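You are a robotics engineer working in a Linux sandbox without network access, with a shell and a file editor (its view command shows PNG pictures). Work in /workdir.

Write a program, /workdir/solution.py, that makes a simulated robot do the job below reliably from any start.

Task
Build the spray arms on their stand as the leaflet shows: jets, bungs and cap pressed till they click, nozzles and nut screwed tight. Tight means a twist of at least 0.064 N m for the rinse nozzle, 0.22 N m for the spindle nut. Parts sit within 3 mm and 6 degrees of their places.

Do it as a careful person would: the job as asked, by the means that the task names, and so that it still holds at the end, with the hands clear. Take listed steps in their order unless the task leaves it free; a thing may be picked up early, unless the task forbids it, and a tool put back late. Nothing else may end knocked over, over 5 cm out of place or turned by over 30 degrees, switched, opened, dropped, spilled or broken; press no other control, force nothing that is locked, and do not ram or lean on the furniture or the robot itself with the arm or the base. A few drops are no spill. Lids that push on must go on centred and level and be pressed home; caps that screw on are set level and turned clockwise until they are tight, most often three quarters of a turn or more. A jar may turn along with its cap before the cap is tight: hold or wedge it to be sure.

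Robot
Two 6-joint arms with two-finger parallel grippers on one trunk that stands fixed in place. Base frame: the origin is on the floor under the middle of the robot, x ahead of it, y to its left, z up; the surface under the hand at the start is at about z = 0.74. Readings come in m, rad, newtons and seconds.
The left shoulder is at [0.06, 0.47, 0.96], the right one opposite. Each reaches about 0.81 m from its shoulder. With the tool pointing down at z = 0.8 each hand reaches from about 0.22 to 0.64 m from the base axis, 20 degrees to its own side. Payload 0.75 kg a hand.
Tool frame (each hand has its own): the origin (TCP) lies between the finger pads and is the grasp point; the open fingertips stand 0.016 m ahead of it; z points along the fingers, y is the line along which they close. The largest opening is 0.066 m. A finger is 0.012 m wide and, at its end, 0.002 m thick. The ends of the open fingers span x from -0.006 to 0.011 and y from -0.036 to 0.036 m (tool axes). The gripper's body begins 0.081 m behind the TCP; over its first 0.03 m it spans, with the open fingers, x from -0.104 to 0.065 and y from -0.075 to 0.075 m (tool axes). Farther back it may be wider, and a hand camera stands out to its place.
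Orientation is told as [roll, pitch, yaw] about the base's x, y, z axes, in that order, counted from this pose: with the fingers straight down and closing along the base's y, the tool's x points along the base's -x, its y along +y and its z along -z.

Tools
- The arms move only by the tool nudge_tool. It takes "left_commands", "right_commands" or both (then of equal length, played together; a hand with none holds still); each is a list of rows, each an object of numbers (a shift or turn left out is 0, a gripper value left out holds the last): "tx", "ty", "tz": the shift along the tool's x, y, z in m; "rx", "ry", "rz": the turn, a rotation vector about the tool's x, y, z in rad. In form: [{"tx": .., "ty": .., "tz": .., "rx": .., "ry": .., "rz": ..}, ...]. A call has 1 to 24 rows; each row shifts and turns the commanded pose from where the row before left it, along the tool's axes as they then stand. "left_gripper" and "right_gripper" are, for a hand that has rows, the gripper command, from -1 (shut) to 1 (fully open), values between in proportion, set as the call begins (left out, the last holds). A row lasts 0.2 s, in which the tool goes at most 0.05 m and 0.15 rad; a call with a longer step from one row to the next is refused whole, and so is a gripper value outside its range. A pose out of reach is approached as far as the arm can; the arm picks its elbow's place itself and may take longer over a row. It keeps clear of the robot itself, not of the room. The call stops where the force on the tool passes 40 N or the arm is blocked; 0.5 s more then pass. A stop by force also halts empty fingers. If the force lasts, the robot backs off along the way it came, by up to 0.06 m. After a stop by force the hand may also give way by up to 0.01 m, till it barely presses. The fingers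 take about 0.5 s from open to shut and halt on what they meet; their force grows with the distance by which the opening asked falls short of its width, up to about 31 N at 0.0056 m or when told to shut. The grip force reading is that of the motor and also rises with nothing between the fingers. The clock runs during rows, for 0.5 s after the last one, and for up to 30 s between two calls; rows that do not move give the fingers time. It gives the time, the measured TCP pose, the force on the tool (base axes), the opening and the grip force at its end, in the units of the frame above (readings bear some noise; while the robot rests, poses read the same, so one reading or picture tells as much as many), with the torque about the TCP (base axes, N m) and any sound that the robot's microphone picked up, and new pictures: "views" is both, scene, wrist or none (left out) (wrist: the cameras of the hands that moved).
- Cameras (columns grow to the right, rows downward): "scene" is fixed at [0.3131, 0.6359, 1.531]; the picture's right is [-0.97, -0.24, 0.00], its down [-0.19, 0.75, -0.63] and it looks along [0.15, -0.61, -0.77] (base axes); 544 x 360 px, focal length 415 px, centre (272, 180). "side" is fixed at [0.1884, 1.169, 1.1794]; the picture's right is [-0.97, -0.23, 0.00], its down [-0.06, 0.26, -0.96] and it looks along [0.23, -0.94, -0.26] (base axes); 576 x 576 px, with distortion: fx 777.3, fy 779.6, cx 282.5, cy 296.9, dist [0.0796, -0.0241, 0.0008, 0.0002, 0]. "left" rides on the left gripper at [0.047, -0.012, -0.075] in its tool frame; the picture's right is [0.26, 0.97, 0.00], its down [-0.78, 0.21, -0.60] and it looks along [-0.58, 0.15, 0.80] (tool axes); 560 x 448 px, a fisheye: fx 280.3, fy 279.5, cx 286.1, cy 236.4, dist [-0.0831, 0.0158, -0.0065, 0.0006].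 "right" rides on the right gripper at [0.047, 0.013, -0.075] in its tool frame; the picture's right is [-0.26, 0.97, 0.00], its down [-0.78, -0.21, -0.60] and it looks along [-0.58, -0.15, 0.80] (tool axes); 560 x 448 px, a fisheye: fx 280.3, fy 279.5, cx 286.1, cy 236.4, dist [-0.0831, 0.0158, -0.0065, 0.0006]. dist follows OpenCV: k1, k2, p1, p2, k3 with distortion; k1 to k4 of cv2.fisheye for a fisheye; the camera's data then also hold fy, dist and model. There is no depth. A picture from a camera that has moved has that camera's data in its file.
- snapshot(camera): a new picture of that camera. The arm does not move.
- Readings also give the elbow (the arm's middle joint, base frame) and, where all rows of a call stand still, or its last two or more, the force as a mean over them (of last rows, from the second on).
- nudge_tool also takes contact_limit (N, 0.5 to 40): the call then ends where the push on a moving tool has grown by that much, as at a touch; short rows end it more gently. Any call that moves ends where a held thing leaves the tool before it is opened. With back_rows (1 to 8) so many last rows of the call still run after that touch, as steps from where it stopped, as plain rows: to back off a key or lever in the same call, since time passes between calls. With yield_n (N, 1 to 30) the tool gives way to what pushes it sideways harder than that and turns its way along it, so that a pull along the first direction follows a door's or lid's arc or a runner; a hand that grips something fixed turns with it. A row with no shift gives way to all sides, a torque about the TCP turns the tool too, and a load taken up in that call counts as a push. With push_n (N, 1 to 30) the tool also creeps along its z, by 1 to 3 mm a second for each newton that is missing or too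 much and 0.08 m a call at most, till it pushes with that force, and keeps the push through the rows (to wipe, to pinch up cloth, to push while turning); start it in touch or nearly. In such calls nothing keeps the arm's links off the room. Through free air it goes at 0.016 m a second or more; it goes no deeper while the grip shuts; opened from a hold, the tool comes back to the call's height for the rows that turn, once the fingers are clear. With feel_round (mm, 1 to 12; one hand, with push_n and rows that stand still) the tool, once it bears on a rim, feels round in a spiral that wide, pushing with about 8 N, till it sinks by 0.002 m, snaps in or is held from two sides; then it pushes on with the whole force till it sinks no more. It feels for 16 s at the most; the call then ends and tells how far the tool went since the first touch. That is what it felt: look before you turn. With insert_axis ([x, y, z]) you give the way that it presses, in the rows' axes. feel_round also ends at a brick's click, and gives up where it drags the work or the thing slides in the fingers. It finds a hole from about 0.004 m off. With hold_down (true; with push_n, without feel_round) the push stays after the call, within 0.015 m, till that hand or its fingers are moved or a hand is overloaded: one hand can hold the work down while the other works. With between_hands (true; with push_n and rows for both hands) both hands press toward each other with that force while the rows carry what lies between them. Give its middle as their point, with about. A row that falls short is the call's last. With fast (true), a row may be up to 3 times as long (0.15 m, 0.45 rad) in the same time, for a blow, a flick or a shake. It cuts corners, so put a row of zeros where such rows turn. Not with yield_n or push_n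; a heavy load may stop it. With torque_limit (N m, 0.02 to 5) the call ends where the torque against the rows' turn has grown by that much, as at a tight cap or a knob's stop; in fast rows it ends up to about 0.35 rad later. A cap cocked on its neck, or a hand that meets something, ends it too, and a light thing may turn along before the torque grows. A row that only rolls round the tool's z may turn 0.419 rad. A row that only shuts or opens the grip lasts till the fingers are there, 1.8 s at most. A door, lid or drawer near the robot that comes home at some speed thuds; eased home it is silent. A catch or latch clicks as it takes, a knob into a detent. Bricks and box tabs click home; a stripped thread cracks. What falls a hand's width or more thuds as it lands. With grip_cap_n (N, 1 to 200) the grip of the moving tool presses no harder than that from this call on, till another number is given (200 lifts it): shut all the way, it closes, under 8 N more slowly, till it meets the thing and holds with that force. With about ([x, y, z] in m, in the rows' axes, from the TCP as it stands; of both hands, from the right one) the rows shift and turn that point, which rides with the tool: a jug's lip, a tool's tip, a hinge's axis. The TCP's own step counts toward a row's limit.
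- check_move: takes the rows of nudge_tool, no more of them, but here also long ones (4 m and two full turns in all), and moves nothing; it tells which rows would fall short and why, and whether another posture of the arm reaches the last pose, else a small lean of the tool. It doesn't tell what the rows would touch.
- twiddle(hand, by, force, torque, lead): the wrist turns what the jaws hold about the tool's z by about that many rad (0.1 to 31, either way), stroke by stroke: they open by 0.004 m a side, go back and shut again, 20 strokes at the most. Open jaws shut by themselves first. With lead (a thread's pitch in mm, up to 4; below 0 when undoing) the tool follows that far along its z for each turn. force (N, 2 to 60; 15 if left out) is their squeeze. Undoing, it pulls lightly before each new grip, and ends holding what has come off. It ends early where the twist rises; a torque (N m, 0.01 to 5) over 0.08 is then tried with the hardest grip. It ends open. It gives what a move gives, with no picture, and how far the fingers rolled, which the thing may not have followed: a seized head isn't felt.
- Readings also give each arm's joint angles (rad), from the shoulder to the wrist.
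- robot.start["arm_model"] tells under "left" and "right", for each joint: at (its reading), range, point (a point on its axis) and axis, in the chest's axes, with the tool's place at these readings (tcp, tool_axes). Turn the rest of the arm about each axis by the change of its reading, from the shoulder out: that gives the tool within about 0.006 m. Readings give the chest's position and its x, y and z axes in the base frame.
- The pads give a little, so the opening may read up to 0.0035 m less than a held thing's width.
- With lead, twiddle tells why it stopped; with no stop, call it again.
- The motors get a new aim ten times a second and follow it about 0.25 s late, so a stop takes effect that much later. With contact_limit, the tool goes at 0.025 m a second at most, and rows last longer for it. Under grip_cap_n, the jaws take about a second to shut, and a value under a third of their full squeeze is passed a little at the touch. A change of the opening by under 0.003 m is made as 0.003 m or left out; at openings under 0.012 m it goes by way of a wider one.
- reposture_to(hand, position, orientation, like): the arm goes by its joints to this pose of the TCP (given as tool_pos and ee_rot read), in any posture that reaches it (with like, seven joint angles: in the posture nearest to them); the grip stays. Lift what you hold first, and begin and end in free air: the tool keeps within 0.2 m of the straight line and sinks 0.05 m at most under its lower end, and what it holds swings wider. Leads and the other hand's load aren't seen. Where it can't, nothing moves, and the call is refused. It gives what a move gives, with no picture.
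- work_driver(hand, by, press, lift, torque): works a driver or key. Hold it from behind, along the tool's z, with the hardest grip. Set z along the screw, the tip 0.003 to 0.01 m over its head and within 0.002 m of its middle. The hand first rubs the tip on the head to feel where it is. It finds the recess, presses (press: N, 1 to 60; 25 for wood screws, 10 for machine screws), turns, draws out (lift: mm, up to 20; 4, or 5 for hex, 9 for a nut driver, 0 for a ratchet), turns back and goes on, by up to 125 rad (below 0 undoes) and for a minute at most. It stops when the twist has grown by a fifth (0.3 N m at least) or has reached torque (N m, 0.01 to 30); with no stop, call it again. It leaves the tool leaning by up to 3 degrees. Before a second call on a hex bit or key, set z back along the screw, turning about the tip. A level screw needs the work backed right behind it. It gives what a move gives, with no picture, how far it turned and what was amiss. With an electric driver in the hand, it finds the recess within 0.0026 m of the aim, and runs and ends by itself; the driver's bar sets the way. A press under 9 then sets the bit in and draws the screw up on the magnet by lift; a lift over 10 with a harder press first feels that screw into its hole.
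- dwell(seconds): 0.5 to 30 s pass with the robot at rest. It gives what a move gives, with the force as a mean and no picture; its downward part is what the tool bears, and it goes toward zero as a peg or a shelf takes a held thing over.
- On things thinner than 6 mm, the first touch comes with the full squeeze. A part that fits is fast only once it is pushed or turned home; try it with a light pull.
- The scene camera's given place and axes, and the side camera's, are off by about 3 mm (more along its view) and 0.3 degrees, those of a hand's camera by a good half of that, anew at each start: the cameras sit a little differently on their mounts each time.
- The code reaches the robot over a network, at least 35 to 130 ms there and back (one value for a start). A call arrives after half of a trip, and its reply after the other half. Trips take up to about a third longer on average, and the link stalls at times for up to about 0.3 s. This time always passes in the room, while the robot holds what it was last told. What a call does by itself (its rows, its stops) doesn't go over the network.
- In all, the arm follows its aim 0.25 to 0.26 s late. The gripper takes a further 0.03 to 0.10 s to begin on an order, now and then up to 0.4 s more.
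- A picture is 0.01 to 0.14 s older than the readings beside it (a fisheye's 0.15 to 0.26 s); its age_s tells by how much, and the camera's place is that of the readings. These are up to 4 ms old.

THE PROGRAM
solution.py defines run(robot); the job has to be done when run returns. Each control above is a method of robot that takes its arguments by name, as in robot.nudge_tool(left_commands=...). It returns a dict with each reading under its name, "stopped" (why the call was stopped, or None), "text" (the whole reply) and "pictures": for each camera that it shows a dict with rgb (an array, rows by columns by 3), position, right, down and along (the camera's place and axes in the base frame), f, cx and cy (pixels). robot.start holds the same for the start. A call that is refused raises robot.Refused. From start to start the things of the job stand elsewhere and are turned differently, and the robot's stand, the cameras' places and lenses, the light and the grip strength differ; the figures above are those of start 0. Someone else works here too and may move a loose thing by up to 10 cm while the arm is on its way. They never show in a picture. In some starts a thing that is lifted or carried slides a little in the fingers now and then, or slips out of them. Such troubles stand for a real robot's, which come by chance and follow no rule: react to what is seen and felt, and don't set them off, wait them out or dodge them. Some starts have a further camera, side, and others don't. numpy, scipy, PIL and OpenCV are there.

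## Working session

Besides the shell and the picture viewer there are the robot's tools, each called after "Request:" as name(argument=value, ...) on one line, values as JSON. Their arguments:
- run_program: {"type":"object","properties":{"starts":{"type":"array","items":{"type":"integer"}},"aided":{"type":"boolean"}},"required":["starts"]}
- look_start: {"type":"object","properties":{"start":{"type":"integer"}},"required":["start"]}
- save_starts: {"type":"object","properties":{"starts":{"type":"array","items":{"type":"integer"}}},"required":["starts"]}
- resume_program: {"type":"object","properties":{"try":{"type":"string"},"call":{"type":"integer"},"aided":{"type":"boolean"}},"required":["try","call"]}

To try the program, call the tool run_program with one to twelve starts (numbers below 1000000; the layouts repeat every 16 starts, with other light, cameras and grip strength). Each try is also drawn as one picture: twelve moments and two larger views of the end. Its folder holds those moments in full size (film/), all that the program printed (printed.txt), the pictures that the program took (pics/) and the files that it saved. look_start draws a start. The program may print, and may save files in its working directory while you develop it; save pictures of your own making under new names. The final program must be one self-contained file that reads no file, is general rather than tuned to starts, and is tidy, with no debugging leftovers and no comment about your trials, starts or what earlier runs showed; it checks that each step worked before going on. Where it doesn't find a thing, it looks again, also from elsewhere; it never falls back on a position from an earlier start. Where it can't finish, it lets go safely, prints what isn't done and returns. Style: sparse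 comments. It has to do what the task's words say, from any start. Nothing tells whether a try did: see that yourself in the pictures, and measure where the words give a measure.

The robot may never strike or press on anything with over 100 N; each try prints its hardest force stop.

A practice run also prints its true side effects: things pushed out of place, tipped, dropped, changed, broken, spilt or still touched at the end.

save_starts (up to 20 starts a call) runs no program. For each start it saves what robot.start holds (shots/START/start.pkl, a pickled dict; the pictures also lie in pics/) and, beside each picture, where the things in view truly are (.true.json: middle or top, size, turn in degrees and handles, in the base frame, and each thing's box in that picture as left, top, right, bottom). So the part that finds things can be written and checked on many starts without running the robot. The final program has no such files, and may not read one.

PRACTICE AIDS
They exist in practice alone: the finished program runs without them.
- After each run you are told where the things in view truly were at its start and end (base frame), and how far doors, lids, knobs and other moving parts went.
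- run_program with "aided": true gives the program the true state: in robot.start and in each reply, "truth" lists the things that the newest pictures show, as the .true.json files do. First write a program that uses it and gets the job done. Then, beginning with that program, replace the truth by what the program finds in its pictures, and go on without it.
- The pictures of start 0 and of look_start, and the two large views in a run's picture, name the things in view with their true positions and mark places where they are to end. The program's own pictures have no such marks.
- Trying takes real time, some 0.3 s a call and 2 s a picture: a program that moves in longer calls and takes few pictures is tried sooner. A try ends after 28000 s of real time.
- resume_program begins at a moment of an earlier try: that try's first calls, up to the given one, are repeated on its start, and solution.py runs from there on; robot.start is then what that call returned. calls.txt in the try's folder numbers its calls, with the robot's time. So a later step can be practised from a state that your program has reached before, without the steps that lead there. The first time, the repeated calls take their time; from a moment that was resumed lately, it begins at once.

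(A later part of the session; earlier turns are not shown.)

```bash
cd /workdir && cat exp/e14.py; cat an6.py | head -60; grep -n "text" runs/026_start*/log.txt | head -5 | cut -c1-300
```

```text
import pickle
def rows_of(a,poses,last=None):
    last=a.chain.pose(a.aim) if last is None else last; rows=[]
    for T in poses:
        st=inv(last)@T; rows.append(dict(zip(("tx","ty","tz","rx","ry","rz"),np.r_[st[:3,3],turn_of(st[:3,:3])].tolist()))); last=T
    return rows
def run(robot):
    arms=[Arm(robot,s) for s in('left','right')]; rng=np.random.default_rng(int(abs(robot.start['left_tool_pos'][0])*1e5)); D=[]; C=[]
    for a,sg in zip(arms,(1,-1)): a.sync(); a.follow(a.arc(frame((0.3,sg*0.36,0.97),DOWN)))
    while len(C)<130:
        k=int(rng.integers(2)); a=arms[k]; sg=1-2*k
        R=attitude(rng.uniform(-3.14,3.14),rng.uniform(-1.05,1.05)); p=np.array([0.42,sg*rng.uniform(-.15,.55),rng.uniform(.76,.9)])
        poses=[frame(p-EX*d,R) for d in np.arange(0,.36,.02)]
        Q=a.joints(np.array(poses)); ok=a.chain.slack(Q)>0.03
        idx=np.nonzero(ok)[0]
        if len(idx)<5: continue
        n=idx[0]
        while n+1<len(ok) and ok[n+1] and np.abs(Q[n+1]-Q[n]).max()<.5: n+=1
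        if n-idx[0]<4 or poses[idx[0]][0,3]<.33 or poses[n][0,3]>.3: continue
        way=[a.chain.pose(a.aim+(Q[idx[0]]-a.aim)*s) for s in np.arange(1,7)/6]+poses[idx[0]+1:n+1]
        try: r=robot.check_move(**{a.side+'_commands':rows_of(a,way)}); txt=r['text']
        except robot.Refused as e: txt='REFUSED '+str(e)
        C.append(dict(side=a.side,way=way,text=txt))
    pickle.dump(C,open('C.pkl','wb'))
    def both(paths,tag,rest=0):
        kw={}
        for a,p in zip(arms,paths):
            kw[a.side+'_commands']=rows_of(a,[a.chain.pose(q) for q in split(a.chain,a.aim,p)])
        n=max(map(len,kw.values()))+rest
        for k in kw: kw[k]+=[{'tx':0.}]*(n-len(kw[k]))
        for f in range(0,n,24): r=robot.nudge_tool(**{k:v[f:f+24] for k,v in kw.items()})
        for a,p in zip(arms,paths):
            q0,a0=a.q,a.aim; a.take(r); a.aim=p[-1]; D.append(dict(side=a.side,tag=tag,q0=q0,a0=a0,q=a.q,aim=a.aim,fr=a.friction(a.q),J=a.chain.jacobian(a.q),t=r['time']))
    for k in range(6):
        G=[]
        for a,sg in zip(arms,(1,-1)):
            while 1:
                az=-sg*rng.uniform(-.2,.45); tilt=rng.uniform(0,.7)*(k%2); r=rng.uniform(.42,.62)+.2*np.sin(tilt)
                T=frame(a.chain.shoulder*(1,1,0)+along(az)*r+EZ*rng.uniform(.895,.91),attitude(az+rng.uniform(-.7,.7),tilt)); q=a.joints(T)
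                if a.chain.slack(q)>.1 and abs(q[4])>.35 and T[0,3]<.60 and sg*T[1,3]>.14: break
            G.append(q)
        both([a.arc(a.chain.pose(q),start=a.aim) for a,q in zip(arms,G)],'go')
        S=[np.array([rng.choice([-1,1]),1,rng.choice([-1,1]),rng.choice([-1,1]),rng.choice([-1,1]),rng.choice([-1,1])]) for a in arms]
        for name,back,shares in (('step8',8,[1]),('step20',20,[1]),('ramp20',20,[.5,.85,1]),('slow12',12,[.25,.5,.75,.9,1])):
            for i in range(5):
                P=[]
                for a,q,s in zip(arms,G,S):
                    lead,band=a.friction(q); b=back*1e-3*np.array([.6,1,1,1,1,1])*s
                    P.append([q+lead-s*band-b]*2+[q+lead+s*band-b*(1-h) for h in shares])
                both(P,(k,name,i))
        for i in range(3):
            P=[]
            for a,q,s in zip(arms,G,S):
                lead,band=a.friction(a.q); c=a.q+lead; e=np.eye(6)[1]
                P.append([c+e*(band[1]+h*.012) for h in (.4,.8,1)] if i<2 else [c-e*(band[1]+.024)]*2)
            both(P,(k,'shoulder',i))
        for name in('dith',):
            for i in range(4):
                P=[]
                for a,q,s in zip(arms,G,S):
                    lead,band=a.friction(q)
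                    P.append([q+lead+s*band*h for h in (-2.2,2.0,-1.8,1.6,-1.4,1.2,-1.0,.8,0)])
                both(P,(k,name,i))
    pickle.dump(D,open('D.pkl','wb'))
import pickle,numpy as np
from solution import *
np.set_printoptions(precision=3,suppress=True,linewidth=220)
B,F=pickle.load(open('v/body.pkl','rb'))
T=np.array([b[2] for b in B]); S=np.array([b[0] for b in B])
P=hand_balls(OPEN); C=P[:,:3]@T[:,:3,:3].transpose(0,2,1)+T[:,None,:3,3]
for top in (.82,.84,.86,.88):
  for back in (.165,.15,.14):
    g=np.minimum(outside(.182-C[...,0].clip(None,9)*1.0,C[...,2]-top)*0+outside(C[...,0]-.182,C[...,2]-top),C[...,0]-back)-P[:,3]
    m=g.min(1); mid=np.abs(T[:,1,3])<.2
    print(top,back,np.percentile(m[mid],[10,50,90,97,100]),np.percentile(m[~mid],[10,50,90,97,100]))
g=np.minimum(outside(C[...,0]-.182,C[...,2]-.85),C[...,0]-.14)-P[:,3]; m=g.min(1)
for i in np.argsort(-m)[:14]:
    j=g[i].argmin(); print(S[i],B[i][1],round(m[i],3),T[i,:3,3],round(heading(T[i,:3,1])/DEG-90),round(np.arcsin(-T[i,2,0])/DEG),C[i,j],P[j])
runs/026_start0/log.txt:150:  text left hand out of reach, approached as far as the arm can: row 12 (row 12: the arm would meet the robot's body; short by 0.005 m and 0.0 rad)
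runs/026_start0/log.txt:154:    text left hand out of reach, approached as far as the arm can: row 1 (row 1: the arm would meet the robot's body; short by 0.009 m and 0.017 rad)
runs/026_start0/log.txt:155:    text left hand out of reach, approached as far as the arm can: row 1 (row 1: the arm would meet the robot's body; short by 0.01 m and 0.017 rad)
runs/026_start0/log.txt:156:    text left hand out of reach, approached as far as the arm can: row 1 (row 1: the arm would meet the robot's body; short by 0.009 m and 0.017 rad)
runs/026_start0/log.txt:157:    text left hand out of reach, approached as far as the arm can: row 1 (row 1: the arm would meet the robot's body; short by 0.01 m and 0.017 rad)
```

```bash
cd /workdir && cut -c1-150 runs/026_start10/log.txt | grep -v "fit#.*check_held\|fit#.*pick\|fit_stand" | sed -n '330,620p' | cut -c1-130
```

```text
--- s024 call 370 t 801 cpu 100
pick R nozzle(515,-159,750 t0 h0 tr1) 0  @370 801s
  settle [ 0.2 -0.4 -0.3] -> [ 0.2 -0.4 -0.3] 0
  grip 12.0 w17.3 g31 F[-2.  0.  0.]
  -> True [516,-160,792 y-0 t0] cost 0.2
place R goal nozzle x118 z6  @375 818s
  insert R goal nozzle x118 z6 [369,-20,815 y-183 t0] False  @376 821s
    settle [1.7 1.  2.9] -> [-0.3 -0.1  0.2] 2
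    -> True [ 0.2 -0.6  2.7] [369,-20,841 y-3 t-1] w17.3 g32 F[-5. -4.  2.]
  grip 26.8 w26.5 g0 F[-2. -4.  0.]
  examine R goal nozzle x118 z6  @382 828s
    fit#111 examine 0.85 71 [ 0.1  0.3 -1.3 -3.4  2.1  0. ] 
    => filled True done False proud 1.5 []
--- s025 call 383 t 830 cpu 104
screw goal nozzle x118 z6  @383 830s
  best_stroke  [L,R] nozzle(369,-20,828 t0 h177 tr1) R  @383 830s
    -> [R,0,3.84,-1.75]
  settle [-0.2  0.4 -0.3] -> [-0.2  0.4 -0.3] 0
  grip 12.0 w17.3 g32 F[1. 0. 5.]
  twist 0.063 w17.3 g32 F[ 1. -0.  3.] [ 0.  -0.3 -0.2]
  twist 0.074 w17.3 g32 F[ 0. -0.  3.] [-0.  -0.6 -0.3]
  twist 0.083 w17.3 g32 F[ 2.  4. -0.] [-0.5 -0.3 -0.8]
  twist 0.149 w17.3 g32 F[ 3.  4. -0.] [-0.3 -0.3 -0.7]
  grip 30.2 w30.6 g0 F[ 3.  4. -0.]
  settle [0.9 0.5 0.5] -> [0.9 0.5 0.5] 0
  grip 12.0 w17.3 g32 F[ 3.  5. -0.]
  twist 0.083 w17.3 g32 F[-1. -3.  2.] [-0.8 -0.6 -0.6]
  twist 0.042 w17.3 g32 F[-2. -4.  2.] [-0.2 -0.1 -0.9]
  twist 0.062 w17.3 g32 F[-2. -2.  2.] [ 0.1 -0.2 -0.6]
  twist 0.121 w17.3 g32 F[2. 1. 1.] [ 0.2 -0.5 -0.9]
  grip 30.2 w30.3 g0 F[0. 0. 1.]
  examine R goal nozzle x118 z6  @401 871s
    fit#114 examine 0.94 80 [ 0.4 -0.4  1.  -0.9 23.5 -0. ] 
    => filled True done True proud 0.0 []
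--- s026 call 402 t 873 cpu 107
pick R nozzle(471,-412,748 t90 h-81 tr1) 10  @402 873s
  settle [-1.2  1.4 -1.7] -> [ 0.1 -0.8 -0.3] 3
  grip 12.0 w17.3 g32 F[ 1. -0. -0.]
  -> True [473,-429,787 y-82 t-39] cost 1.2
place R goal nozzle x-58 z6  @409 890s
  insert R goal nozzle x-58 z6 [543,-28,815 y-183 t0] False  @411 898s
    settle [ 1.1 -0.2  1.6] -> [ 0.5 -0.2 -0.6] 2
    -> True [-0.5 -0.4  2.8] [534,-27,843 y-2 t49] w17.3 g32 F[-5. -6.  1.]
  grip 26.8 w27.5 g0 F[-2. -2.  1.]
  examine R goal nozzle x-58 z6  @417 905s
    fit#120 examine 0.70 58 [-0.   0.  -0.1  3.9  1.1 -0. ] 
    => filled True done False proud 2.7 [([544.0, -24.0, 830.0], 0, 9.0)]
--- s027 call 418 t 908 cpu 112
screw goal nozzle x-58 z6  @418 908s
  best_stroke  [L,R] nozzle(544,-29,829 t0 h177 tr1) R  @418 908s
    -> [R,0.524,1.57,0]
  settle [ -3.   -1.7 -12.3] -> [ 0.1 -0.3  4.2] 2
  grip 12.0 w17.3 g32 F[5. 3. 2.]
  twist 0.153 w17.3 g32 F[-5. -4.  2.] [-1.  -0.4 -3.2]
  grip 30.2 w30.6 g0 F[-4. -4.  1.]
  settle [-2.  -0.1 -0.6] -> [-0.8  0.   1.4] 1
  grip 12.0 w17.3 g32 F[2. 1. 0.]
  twist 0.056 w17.3 g32 F[4. 3. 0.] [-0.3 -0.5 -1.1]
  twist 0.004 w17.3 g32 F[-5. -6.  4.] [-0.6  0.2 -1.6]
  twist 0.146 w17.3 g32 F[-6. -6.  3.] [-0.6  0.5 -1.6]
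  grip 30.2 w30.3 g0 F[1. 1. 1.]
  settle [-1.2 -0.5 -0. ] -> [-1.2 -0.5 -0. ] 0
  grip 12.0 w17.3 g32 F[-6. -5.  0.]
  twist 0.051 w17.3 g32 F[5. 4. 1.] [-0.1 -0.1  0.3]
  twist 0.049 w17.3 g32 F[-4. -3.  3.] [0.4 0.  0.1]
  twist 0.133 w17.3 g32 F[-4. -5.  3.] [0.6 0.4 0. ]
  grip 30.2 w30.6 g0 F[1. 0. 1.]
  settle [-1.7  0.5  0.8] -> [ 0.6 -1.8 -0.2] 2
  grip 12.0 w17.3 g32 F[ 1. -0. -1.]
  twist 0.022 w17.3 g32 F[5. 4. 2.] [0.3 0.3 0. ]
  twist 0.106 w17.3 g32 F[-3. -5.  4.] [1.1 0.2 0.2]
  grip 30.2 w30.6 g0 F[1. 2. 0.]
  examine R goal nozzle x-58 z6  @447 953s
    fit#123 examine 0.85 71 [ 0.1 -0.2 -0.  -1.6  6.4 -0. ] 
    => filled True done False proud 1.8 [([544.0, -25.0, 829.0], 0, 54.0)]
--- s028 call 448 t 956 cpu 115
screw goal nozzle x-58 z6  @448 956s
  best_stroke  [L,R] nozzle(544,-29,828 t0 h177 tr1) R  @448 956s
    -> [R,0.524,1.57,0]
  settle [-0.8 -0.8 -1.8] -> [ 0.3 -0.1  0.9] 2
  grip 12.0 w17.3 g32 F[ 7.  4. -1.]
  twist 0.070 w17.3 g31 F[-2. -3.  4.] [-1.1  0.5 -0.8]
  twist 0.162 w17.3 g32 F[-5. -6.  4.] [-0.3  0.9 -1. ]
  grip 30.2 w30.6 g0 F[-0. -1.  1.]
  settle [-2.2 -0.3 -1.9] -> [-0.4  0.1  3.2] 2
  grip 12.0 w17.3 g32 F[-1. -1.  1.]
  twist 0.034 w17.3 g32 F[ 6.  3. -0.] [-0.9 -0.4 -2.8]
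  twist 0.157 w17.3 g32 F[-4. -4.  2.] [-1.5  0.3 -2.7]
  grip 30.2 w30.6 g0 F[-2. -3. -0.]
  settle [-1.4 -0.3 -0.3] -> [-1.4 -0.3 -0.3] 0
  grip 12.0 w17.3 g32 F[-6. -5.  0.]
  twist 0.123 w17.3 g32 F[ 5.  4. -0.] [-0.6 -0.1 -0.2]
  grip 30.2 w30.6 g0 F[ 5.  4. -0.]
  settle [-0.6 -0.8 -0.9] -> [-0.6 -0.8 -0.9] 0
  grip 12.0 w17.3 g32 F[-6. -4.  0.]
  twist 0.151 w17.3 g32 F[7. 3. 0.] [0.1 0.4 1.3]
  grip 30.2 w30.3 g0 F[ 5.  4. -1.]
  examine R goal nozzle x-58 z6  @473 996s
    fit#126 examine 0.94 80 [ 0.  -0.   0.4 -3.5  3.7  0. ] 
    => filled True done True proud 0.0 [([544.0, -24.0, 828.0], 0, -172.0)]
--- s029 call 474 t 1000 cpu 117
pick R nozzle(426,-171,748 t90 h93 tr1) 56  @474 1000s
  settle [ 0.   1.  -2.3] -> [ 1.3  0.6 -0.5] 4
  grip 12.0 w17.3 g32 F[1. 1. 0.]
  -> True [421,-166,791 y-85 t10] cost 1.6
set_down R [nozzle(416,-332,754 t90 h-90 tr0)]  @483 1020s
  settle [-0.3  1.3 -1.8] -> [-1.  -0.2  0.1] 2
  grip 26.8 w26.5 g0 F[0. 0. 0.]
--- s030 call 491 t 1038 cpu 120
inspect nozzle(416,-332,754 t90 h-90 tr0)  @491 1038s
  -> [nozzle(415,-332,752 t90 h-90 tr2)] 
--- s031 call 494 t 1050 cpu 121
pick R nozzle(415,-332,752 t90 h-90 tr2) 10  @494 1050s
  settle [-1.3  2.1 -1.7] -> [-0.3 -0.3 -2.3] 4
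  grip 12.0 w17.3 g32 F[2. 0. 0.]
  -> True [415,-351,792 y-90 t-39] cost 1.1
place R goal nozzle x-118 z6  @503 1066s
  insert R goal nozzle x-118 z6 [604,-34,815 y-185 t0] False  @505 1075s
    settle [-0.4 -0.5  0.9] -> [-0.4 -0.5  0.9] 0
    -> True [-0.5 -1.7  1.6] [601,-42,843 y67 t49] w17.3 g32 F[-4. -2.  3.]
  grip 26.8 w27.5 g0 F[-5. -2.  2.]
  examine R goal nozzle x-118 z6  @509 1080s
    fit#135 examine 0.91 74 [ 0.1 -0.1  0.3  5.2  4.7 -0. ] 
    => filled True done False proud 3.1 []
--- s032 call 510 t 1084 cpu 123
screw goal nozzle x-118 z6  @510 1084s
  best_stroke  [L,R] nozzle(604,-32,830 t0 h177 tr1) R  @510 1084s
    -> [R,0.698,1.22,0.175]
  settle [-0.1 -1.4  1.2] -> [-0.1 -1.4  1.2] 0
  grip 12.0 w17.3 g32 F[-5. -3.  2.]
  twist 0.150 w17.3 g32 F[ 1. -0.  3.] [ 0.6  0.9 -1.1]
  grip 30.2 w30.6 g0 F[-4. -3.  1.]
  settle [-2.5  0.9 -0.3] -> [ 0.8 -0.9 -0.3] 2
  grip 12.0 w17.3 g32 F[ 2.  1. -0.]
  twist 0.152 w17.3 g31 F[0. 1. 0.] [-0.5  0.3  0.3]
  grip 30.2 w30.6 g0 F[ 5.  4. -0.]
  settle [-1.7 -0.6 -1. ] -> [ 2.3 -1.5  2.3] 2
  grip 12.0 w17.3 g32 F[-2. -1. -2.]
  twist 0.256 w17.3 g32 F[5. 3. 0.] [-0.8  0.2 -2.3]
  grip 30.2 w30.6 g0 F[5. 3. 0.]
  settle [-2.5  0.2 -0.1] -> [ 1.  -0.5  3.8] 2
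  grip 12.0 w17.3 g32 F[ 6.  4. -1.]
  twist 0.140 w17.3 g32 F[5. 4. 0.] [-0.6  0.4 -3.2]
  grip 30.2 w30.6 g0 F[ 6.  4. -0.]
  examine R goal nozzle x-118 z6  @534 1117s
    fit#138 examine 0.91 74 [ 0.  -0.1 -0.   1.3  0.4 -0. ] 
    => filled True done False proud 2.7 []
--- s033 call 535 t 1120 cpu 125
screw goal nozzle x-118 z6  @535 1120s
  best_stroke  [L,R] nozzle(604,-32,829 t0 h177 tr1) R  @535 1120s
    -> [R,0.698,1.22,0.175]
  settle [-1.2 -2.1 -0.8] -> [0.4 0.6 4.9] 2
  grip 12.0 w17.3 g32 F[ 7.  4. -0.]
  twist 0.236 w17.3 g32 F[-6. -6.  2.] [-1.8  0.6 -4.2]
  grip 30.2 w30.6 g0 F[-4. -6.  0.]
  settle [-3.1 -0.1 -1.1] -> [ 1.6 -1.5  3.1] 2
  grip 12.0 w17.3 g32 F[-2. -2. -3.]
  twist 0.132 w17.3 g32 F[ 6.  5. -1.] [-0.5  0.5 -2.4]
  grip 30.2 w30.6 g0 F[ 5.  4. -1.]
  settle [-3.3 -0.2 -1.3] -> [0.6 1.6 4.7] 2
  grip 12.0 w17.3 g32 F[-1. -0.  1.]
  twist 0.240 w17.3 g32 F[6. 3. 0.] [-0.6  0.2 -3.1]
  grip 30.2 w30.6 g0 F[ 2.  2. -1.]
  settle [-2.7 -0.4 -1.3] -> [1.1 0.8 4.5] 2
  grip 12.0 w17.3 g32 F[-4. -1. -3.]
  twist 0.240 w17.3 g32 F[ 4.  3. -1.] [-1.5 -0.5 -4. ]
  grip 30.2 w30.3 g0 F[ 4.  4. -1.]
  examine R goal nozzle x-118 z6  @561 1154s
    fit#141 examine 0.88 72 [ 0.1 -0.   0.1 -5.   8.  -0. ] 
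    => filled True done False proud 2.4 []
--- s034 call 562 t 1157 cpu 126
screw goal nozzle x-118 z6  @562 1157s
  best_stroke  [L,R] nozzle(605,-32,829 t0 h177 tr1) R  @562 1157s
    -> [R,0.698,1.22,0.175]
  settle [-1.4 -1.7 -2.1] -> [0.8 0.1 3.9] 2
  grip 12.0 w17.3 g32 F[-2. -2. -0.]
  twist 0.282 w17.3 g33 F[ 1. -0.  2.] [-1.1  1.  -3.9]
  grip 30.2 w30.6 g0 F[-4. -6. -0.]
  settle [-2.   0.4 -3.3] -> [-0.3 -0.8 -0.8] 1
  grip 12.0 w17.3 g32 F[-6. -5.  2.]
  twist 0.175 w17.3 g32 F[ 6.  4. -1.] [-0.   0.3  0.2]
  grip 30.2 w30.3 g0 F[ 5.  4. -1.]
  settle [-3.   0.5 -3.4] -> [ 1.3 -1.4  4.1] 2
  grip 12.0 w17.3 g32 F[3. 1. 6.]
  twist 0.220 w17.3 g32 F[ 6.  5. -1.] [-0.8 -0.  -3.3]
  grip 30.2 w30.3 g0 F[ 4.  2. -1.]
  settle [-3.1 -0.2 -2.2] -> [ 1.7 -0.6  3.5] 2
  grip 12.0 w17.3 g32 F[8. 5. 0.]
  twist 0.177 w17.3 g32 F[7. 4. 0.] [-0.8  0.2 -2.2]
  grip 30.2 w30.6 g0 F[ 3.  2. -1.]
  examine R goal nozzle x-118 z6  @587 1191s
    fit#144 examine 0.93 77 [ 0.1 -0.1 -0.1 -2.5  3.   0. ] 
    => filled True done False proud 1.9 []
--- s035 call 588 t 1194 cpu 128
screw goal nozzle x-118 z6  @588 1194s
  best_stroke  [L,R] nozzle(604,-31,828 t0 h177 tr1) R  @588 1194s
    -> [R,0.698,1.22,0.175]
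  settle [-1.2 -2.4 -3.2] -> [0.4 0.5 3.4] 2
  grip 12.0 w17.3 g32 F[6. 3. 1.]
  twist 0.271 w17.3 g32 F[-4. -5.  1.] [-1.3  1.2 -2.7]
  grip 30.2 w30.3 g0 F[-5. -6.  0.]
  settle [-3.2 -0.2 -4.4] -> [ 0.3 -0.8  0.2] 2
  grip 12.0 w17.3 g32 F[ 1.  1. -2.]
  twist 0.295 w17.3 g32 F[ 4.  3. -0.] [-0.2  0.7  0.3]
  grip 30.2 w30.6 g0 F[ 6.  5. -1.]
  settle [-2.6 -1.2 -5. ] -> [ 1.  -1.2  1.9] 2
  grip 12.0 w17.3 g32 F[-5. -3.  3.]
  twist 0.337 w17.3 g32 F[ 6.  4. -1.] [-1.   0.2 -2.7]
  grip 30.2 w30.3 g0 F[ 6.  4. -1.]
  settle [-3.6 -0.  -4.1] -> [ 1.2 -1.1  3.5] 2
  grip 12.0 w17.3 g32 F[ 7.  5. -0.]
  twist 0.169 w17.3 g32 F[5. 4. 0.] [-0.5  0.4 -2.6]
  grip 30.2 w30.6 g0 F[ 6.  5. -1.]
  examine R goal nozzle x-118 z6  @614 1228s
    fit#147 examine 0.93 77 [ 0.  -0.1  0.1 -1.3  7.4 -0. ] 
    => filled True done True proud 0.0 []
--- s036 call 615 t 1232 cpu 129
pick R ring(530,-282,752 t0 h-0 tr1) 3  @615 1232s
  settle [-0.2  0.2 -2.5] -> [-0.8  0.  -0.2] 3
  grip 25.0 w30.3 g31 F[-1. -0.  1.]
  -> True [534,-281,801 y71 t15] cost 0.3
place R goal ring x0 z84  @622 1244s
  insert R goal ring x0 z84 [487,-26,823 y87 t0] False  @623 1249s
    settle [ 0.2 -1.9 -1.7] -> [-0.2  0.7  0.9] 4
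    -> True [ 0.8 -0.4  1.1] [487,-25,843 y29 t17] w30.3 g31 F[1. 1. 1.]
  grip 39.8 w40.1 g0 F[-1. -1.  1.]
  examine R goal ring x0 z84  @633 1260s
    fit#153 examine 0.71 35 [ 0.1  0.1 -1.3 -6.6  4.2 -0. ] 
    => filled True done True proud 0.0 [([486.0, -21.0, 768.0], 0, 87.0), ([486.0, -21.0, 828.0], 0, 47.0)]
--- s037 call 634 t 1262 cpu 131
pick R nut(656,-169,746 t0 h-0 tr1) 6  @634 1262s
  settle [-2.9 -0.9 -4.4] -> [-0.8 -0.1  0.3] 1
  grip 29.0 w33.0 g22 F[-2. -0.  4.]
  -> True [652,-170,787 y50 t29] cost 2.6
place R goal nut x0 z92  @639 1273s
  insert R goal nut x0 z92 [486,-26,831 y87 t0] False  @640 1278s
    settle [ 1.2 -1.3 -3.4] -> [0.2 0.8 1.4] 1
    -> True [ 0.8  0.1 10.9] [484,-28,863 y58 t30] w33.0 g21 F[1. 0. 1.]
  grip 42.5 w42.8 g0 F[-1. -1.  1.]
  examine R goal nut x0 z92  @646 1285s
    fit#159 examine 0.88 85 [ 0.1  0.  -1.2 -7.1 -6.2 -0. ] 
    => filled True done False proud 8.3 []
--- s038 call 647 t 1287 cpu 133
screw goal nut x0 z92  @647 1287s
  best_stroke  [L,R] nut(487,-26,848 t0 h87 tr1) R  @647 1287s
    -> [R,0.349,1.75,-0.175]
  settle [ 0.4 -1.1  0.5] -> [ 0.4 -1.1  0.5] 0
  grip 29.0 w32.6 g18 F[-2. -3.  3.]
  twist 0.273 w32.3 g19 F[-2. -4.  1.] [ 1.1 -0.2 -0.7]
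  twist 0.132 w32.3 g18 F[-5. -7.  1.] [ 1.5 -1.3 -0.8]
  grip 46.2 w46.2 g0 F[-5. -4. -0.]
  settle [-0.5 -0.8 -3.1] -> [ 0.8 -0.4  0.8] 2
  grip 29.0 w32.6 g21 F[-2. -2.  1.]
  twist 0.191 w32.6 g21 F[-3. -3. -0.] [ 1.  -0.4 -0.1]
  twist 0.129 w32.6 g21 F[-5. -6.  1.] [ 1.2 -1.6 -0.3]
  grip 46.2 w46.6 g0 F[-4. -6.  0.]
  settle [-1.2 -0.5 -3.4] -> [0.7 0.5 0.6] 1
  grip 29.0 w33.0 g20 F[-2. -2.  1.]
  twist 0.131 w33.0 g20 F[-3. -4. -0.] [-0.3 -1.2 -1.9]
  twist 0.176 w33.0 g20 F[-6. -8.  0.] [-0.2 -1.2 -2. ]
  grip 46.2 w46.2 g0 F[-4. -5. -0.]
  settle [-1.5 -0.7 -3.5] -> [0.4 0.3 3.1] 2
  grip 29.0 w32.6 g21 F[3. 2. 6.]
  twist 0.133 w32.6 g21 F[-2. -3. -2.] [-0.5 -1.2 -2.9]
  twist 0.143 w32.6 g21 F[-5. -6. -0.] [-0.3 -1.1 -3.2]
  grip 46.2 w46.6 g0 F[-4. -5. -0.]
  settle [-0.8 -1.7 -4. ] -> [-0.7 -0.4 -0.6] 1
  grip 29.0 w32.3 g18 F[-7. -5. -1.]
  twist 0.048 w32.3 g19 F[-2. -3.  1.] [ 1.  -0.6  0.3]
  twist 0.146 w32.3 g18 F[-4. -6.  1.] [ 1.1 -1.7  0. ]
  grip 46.2 w46.2 g0 F[-4. -5. -0.]
  settle [-1.8 -0.4 -3.2] -> [0.9 1.  2.1] 2
  grip 29.0 w33.0 g22 F[-5. -6. -0.]
  twist 0.137 w33.0 g22 F[-2. -2. -0.] [-1.2 -1.7 -2.8]
  twist 0.153 w33.0 g22 F[-7. -9.  0.] [-1.2 -1.3 -3.2]
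  grip 46.2 w45.9 g0 F[-4. -5. -1.]
  settle [-1.6 -0.3 -3.9] -> [-0.4  0.1 -1.4] 1
  grip 29.0 w33.0 g22 F[1. 0. 5.]
  twist 0.083 w33.0 g22 F[-3. -4.  2.] [ 0.2 -1.   0.4]
  twist 0.131 w33.0 g22 F[-6. -9.  2.] [ 0.4 -1.5  0.2]
  grip 46.2 w45.9 g0 F[-4. -6. -0.]
  settle [-1.6 -0.4 -3.6] -> [0.2 0.1 0.4] 1
  grip 29.0 w32.3 g19 F[1. 0. 2.]
  twist 0.140 w32.3 g19 F[-3. -4.  1.] [-0.  -1.  -0.7]
  twist 0.117 w32.3 g19 F[-6. -7.  0.] [ 0.1 -1.4 -1.1]
  grip 46.2 w46.2 g0 F[1. 2. 0.]
  settle [-1.2 -1.  -4.1] -> [-0.6 -0.4 -0.8] 1
  grip 29.0 w32.6 g21 F[-5. -5.  2.]
  twist 0.017 w32.6 g21 F[-2. -4.  0.] [ 0.9 -0.5  0.6]
  twist 0.194 w32.6 g21 F[-2. -3.  2.] [ 1.1 -1.5  0.2]
  grip 46.2 w45.6 g0 F[-2. -4.  1.]
```

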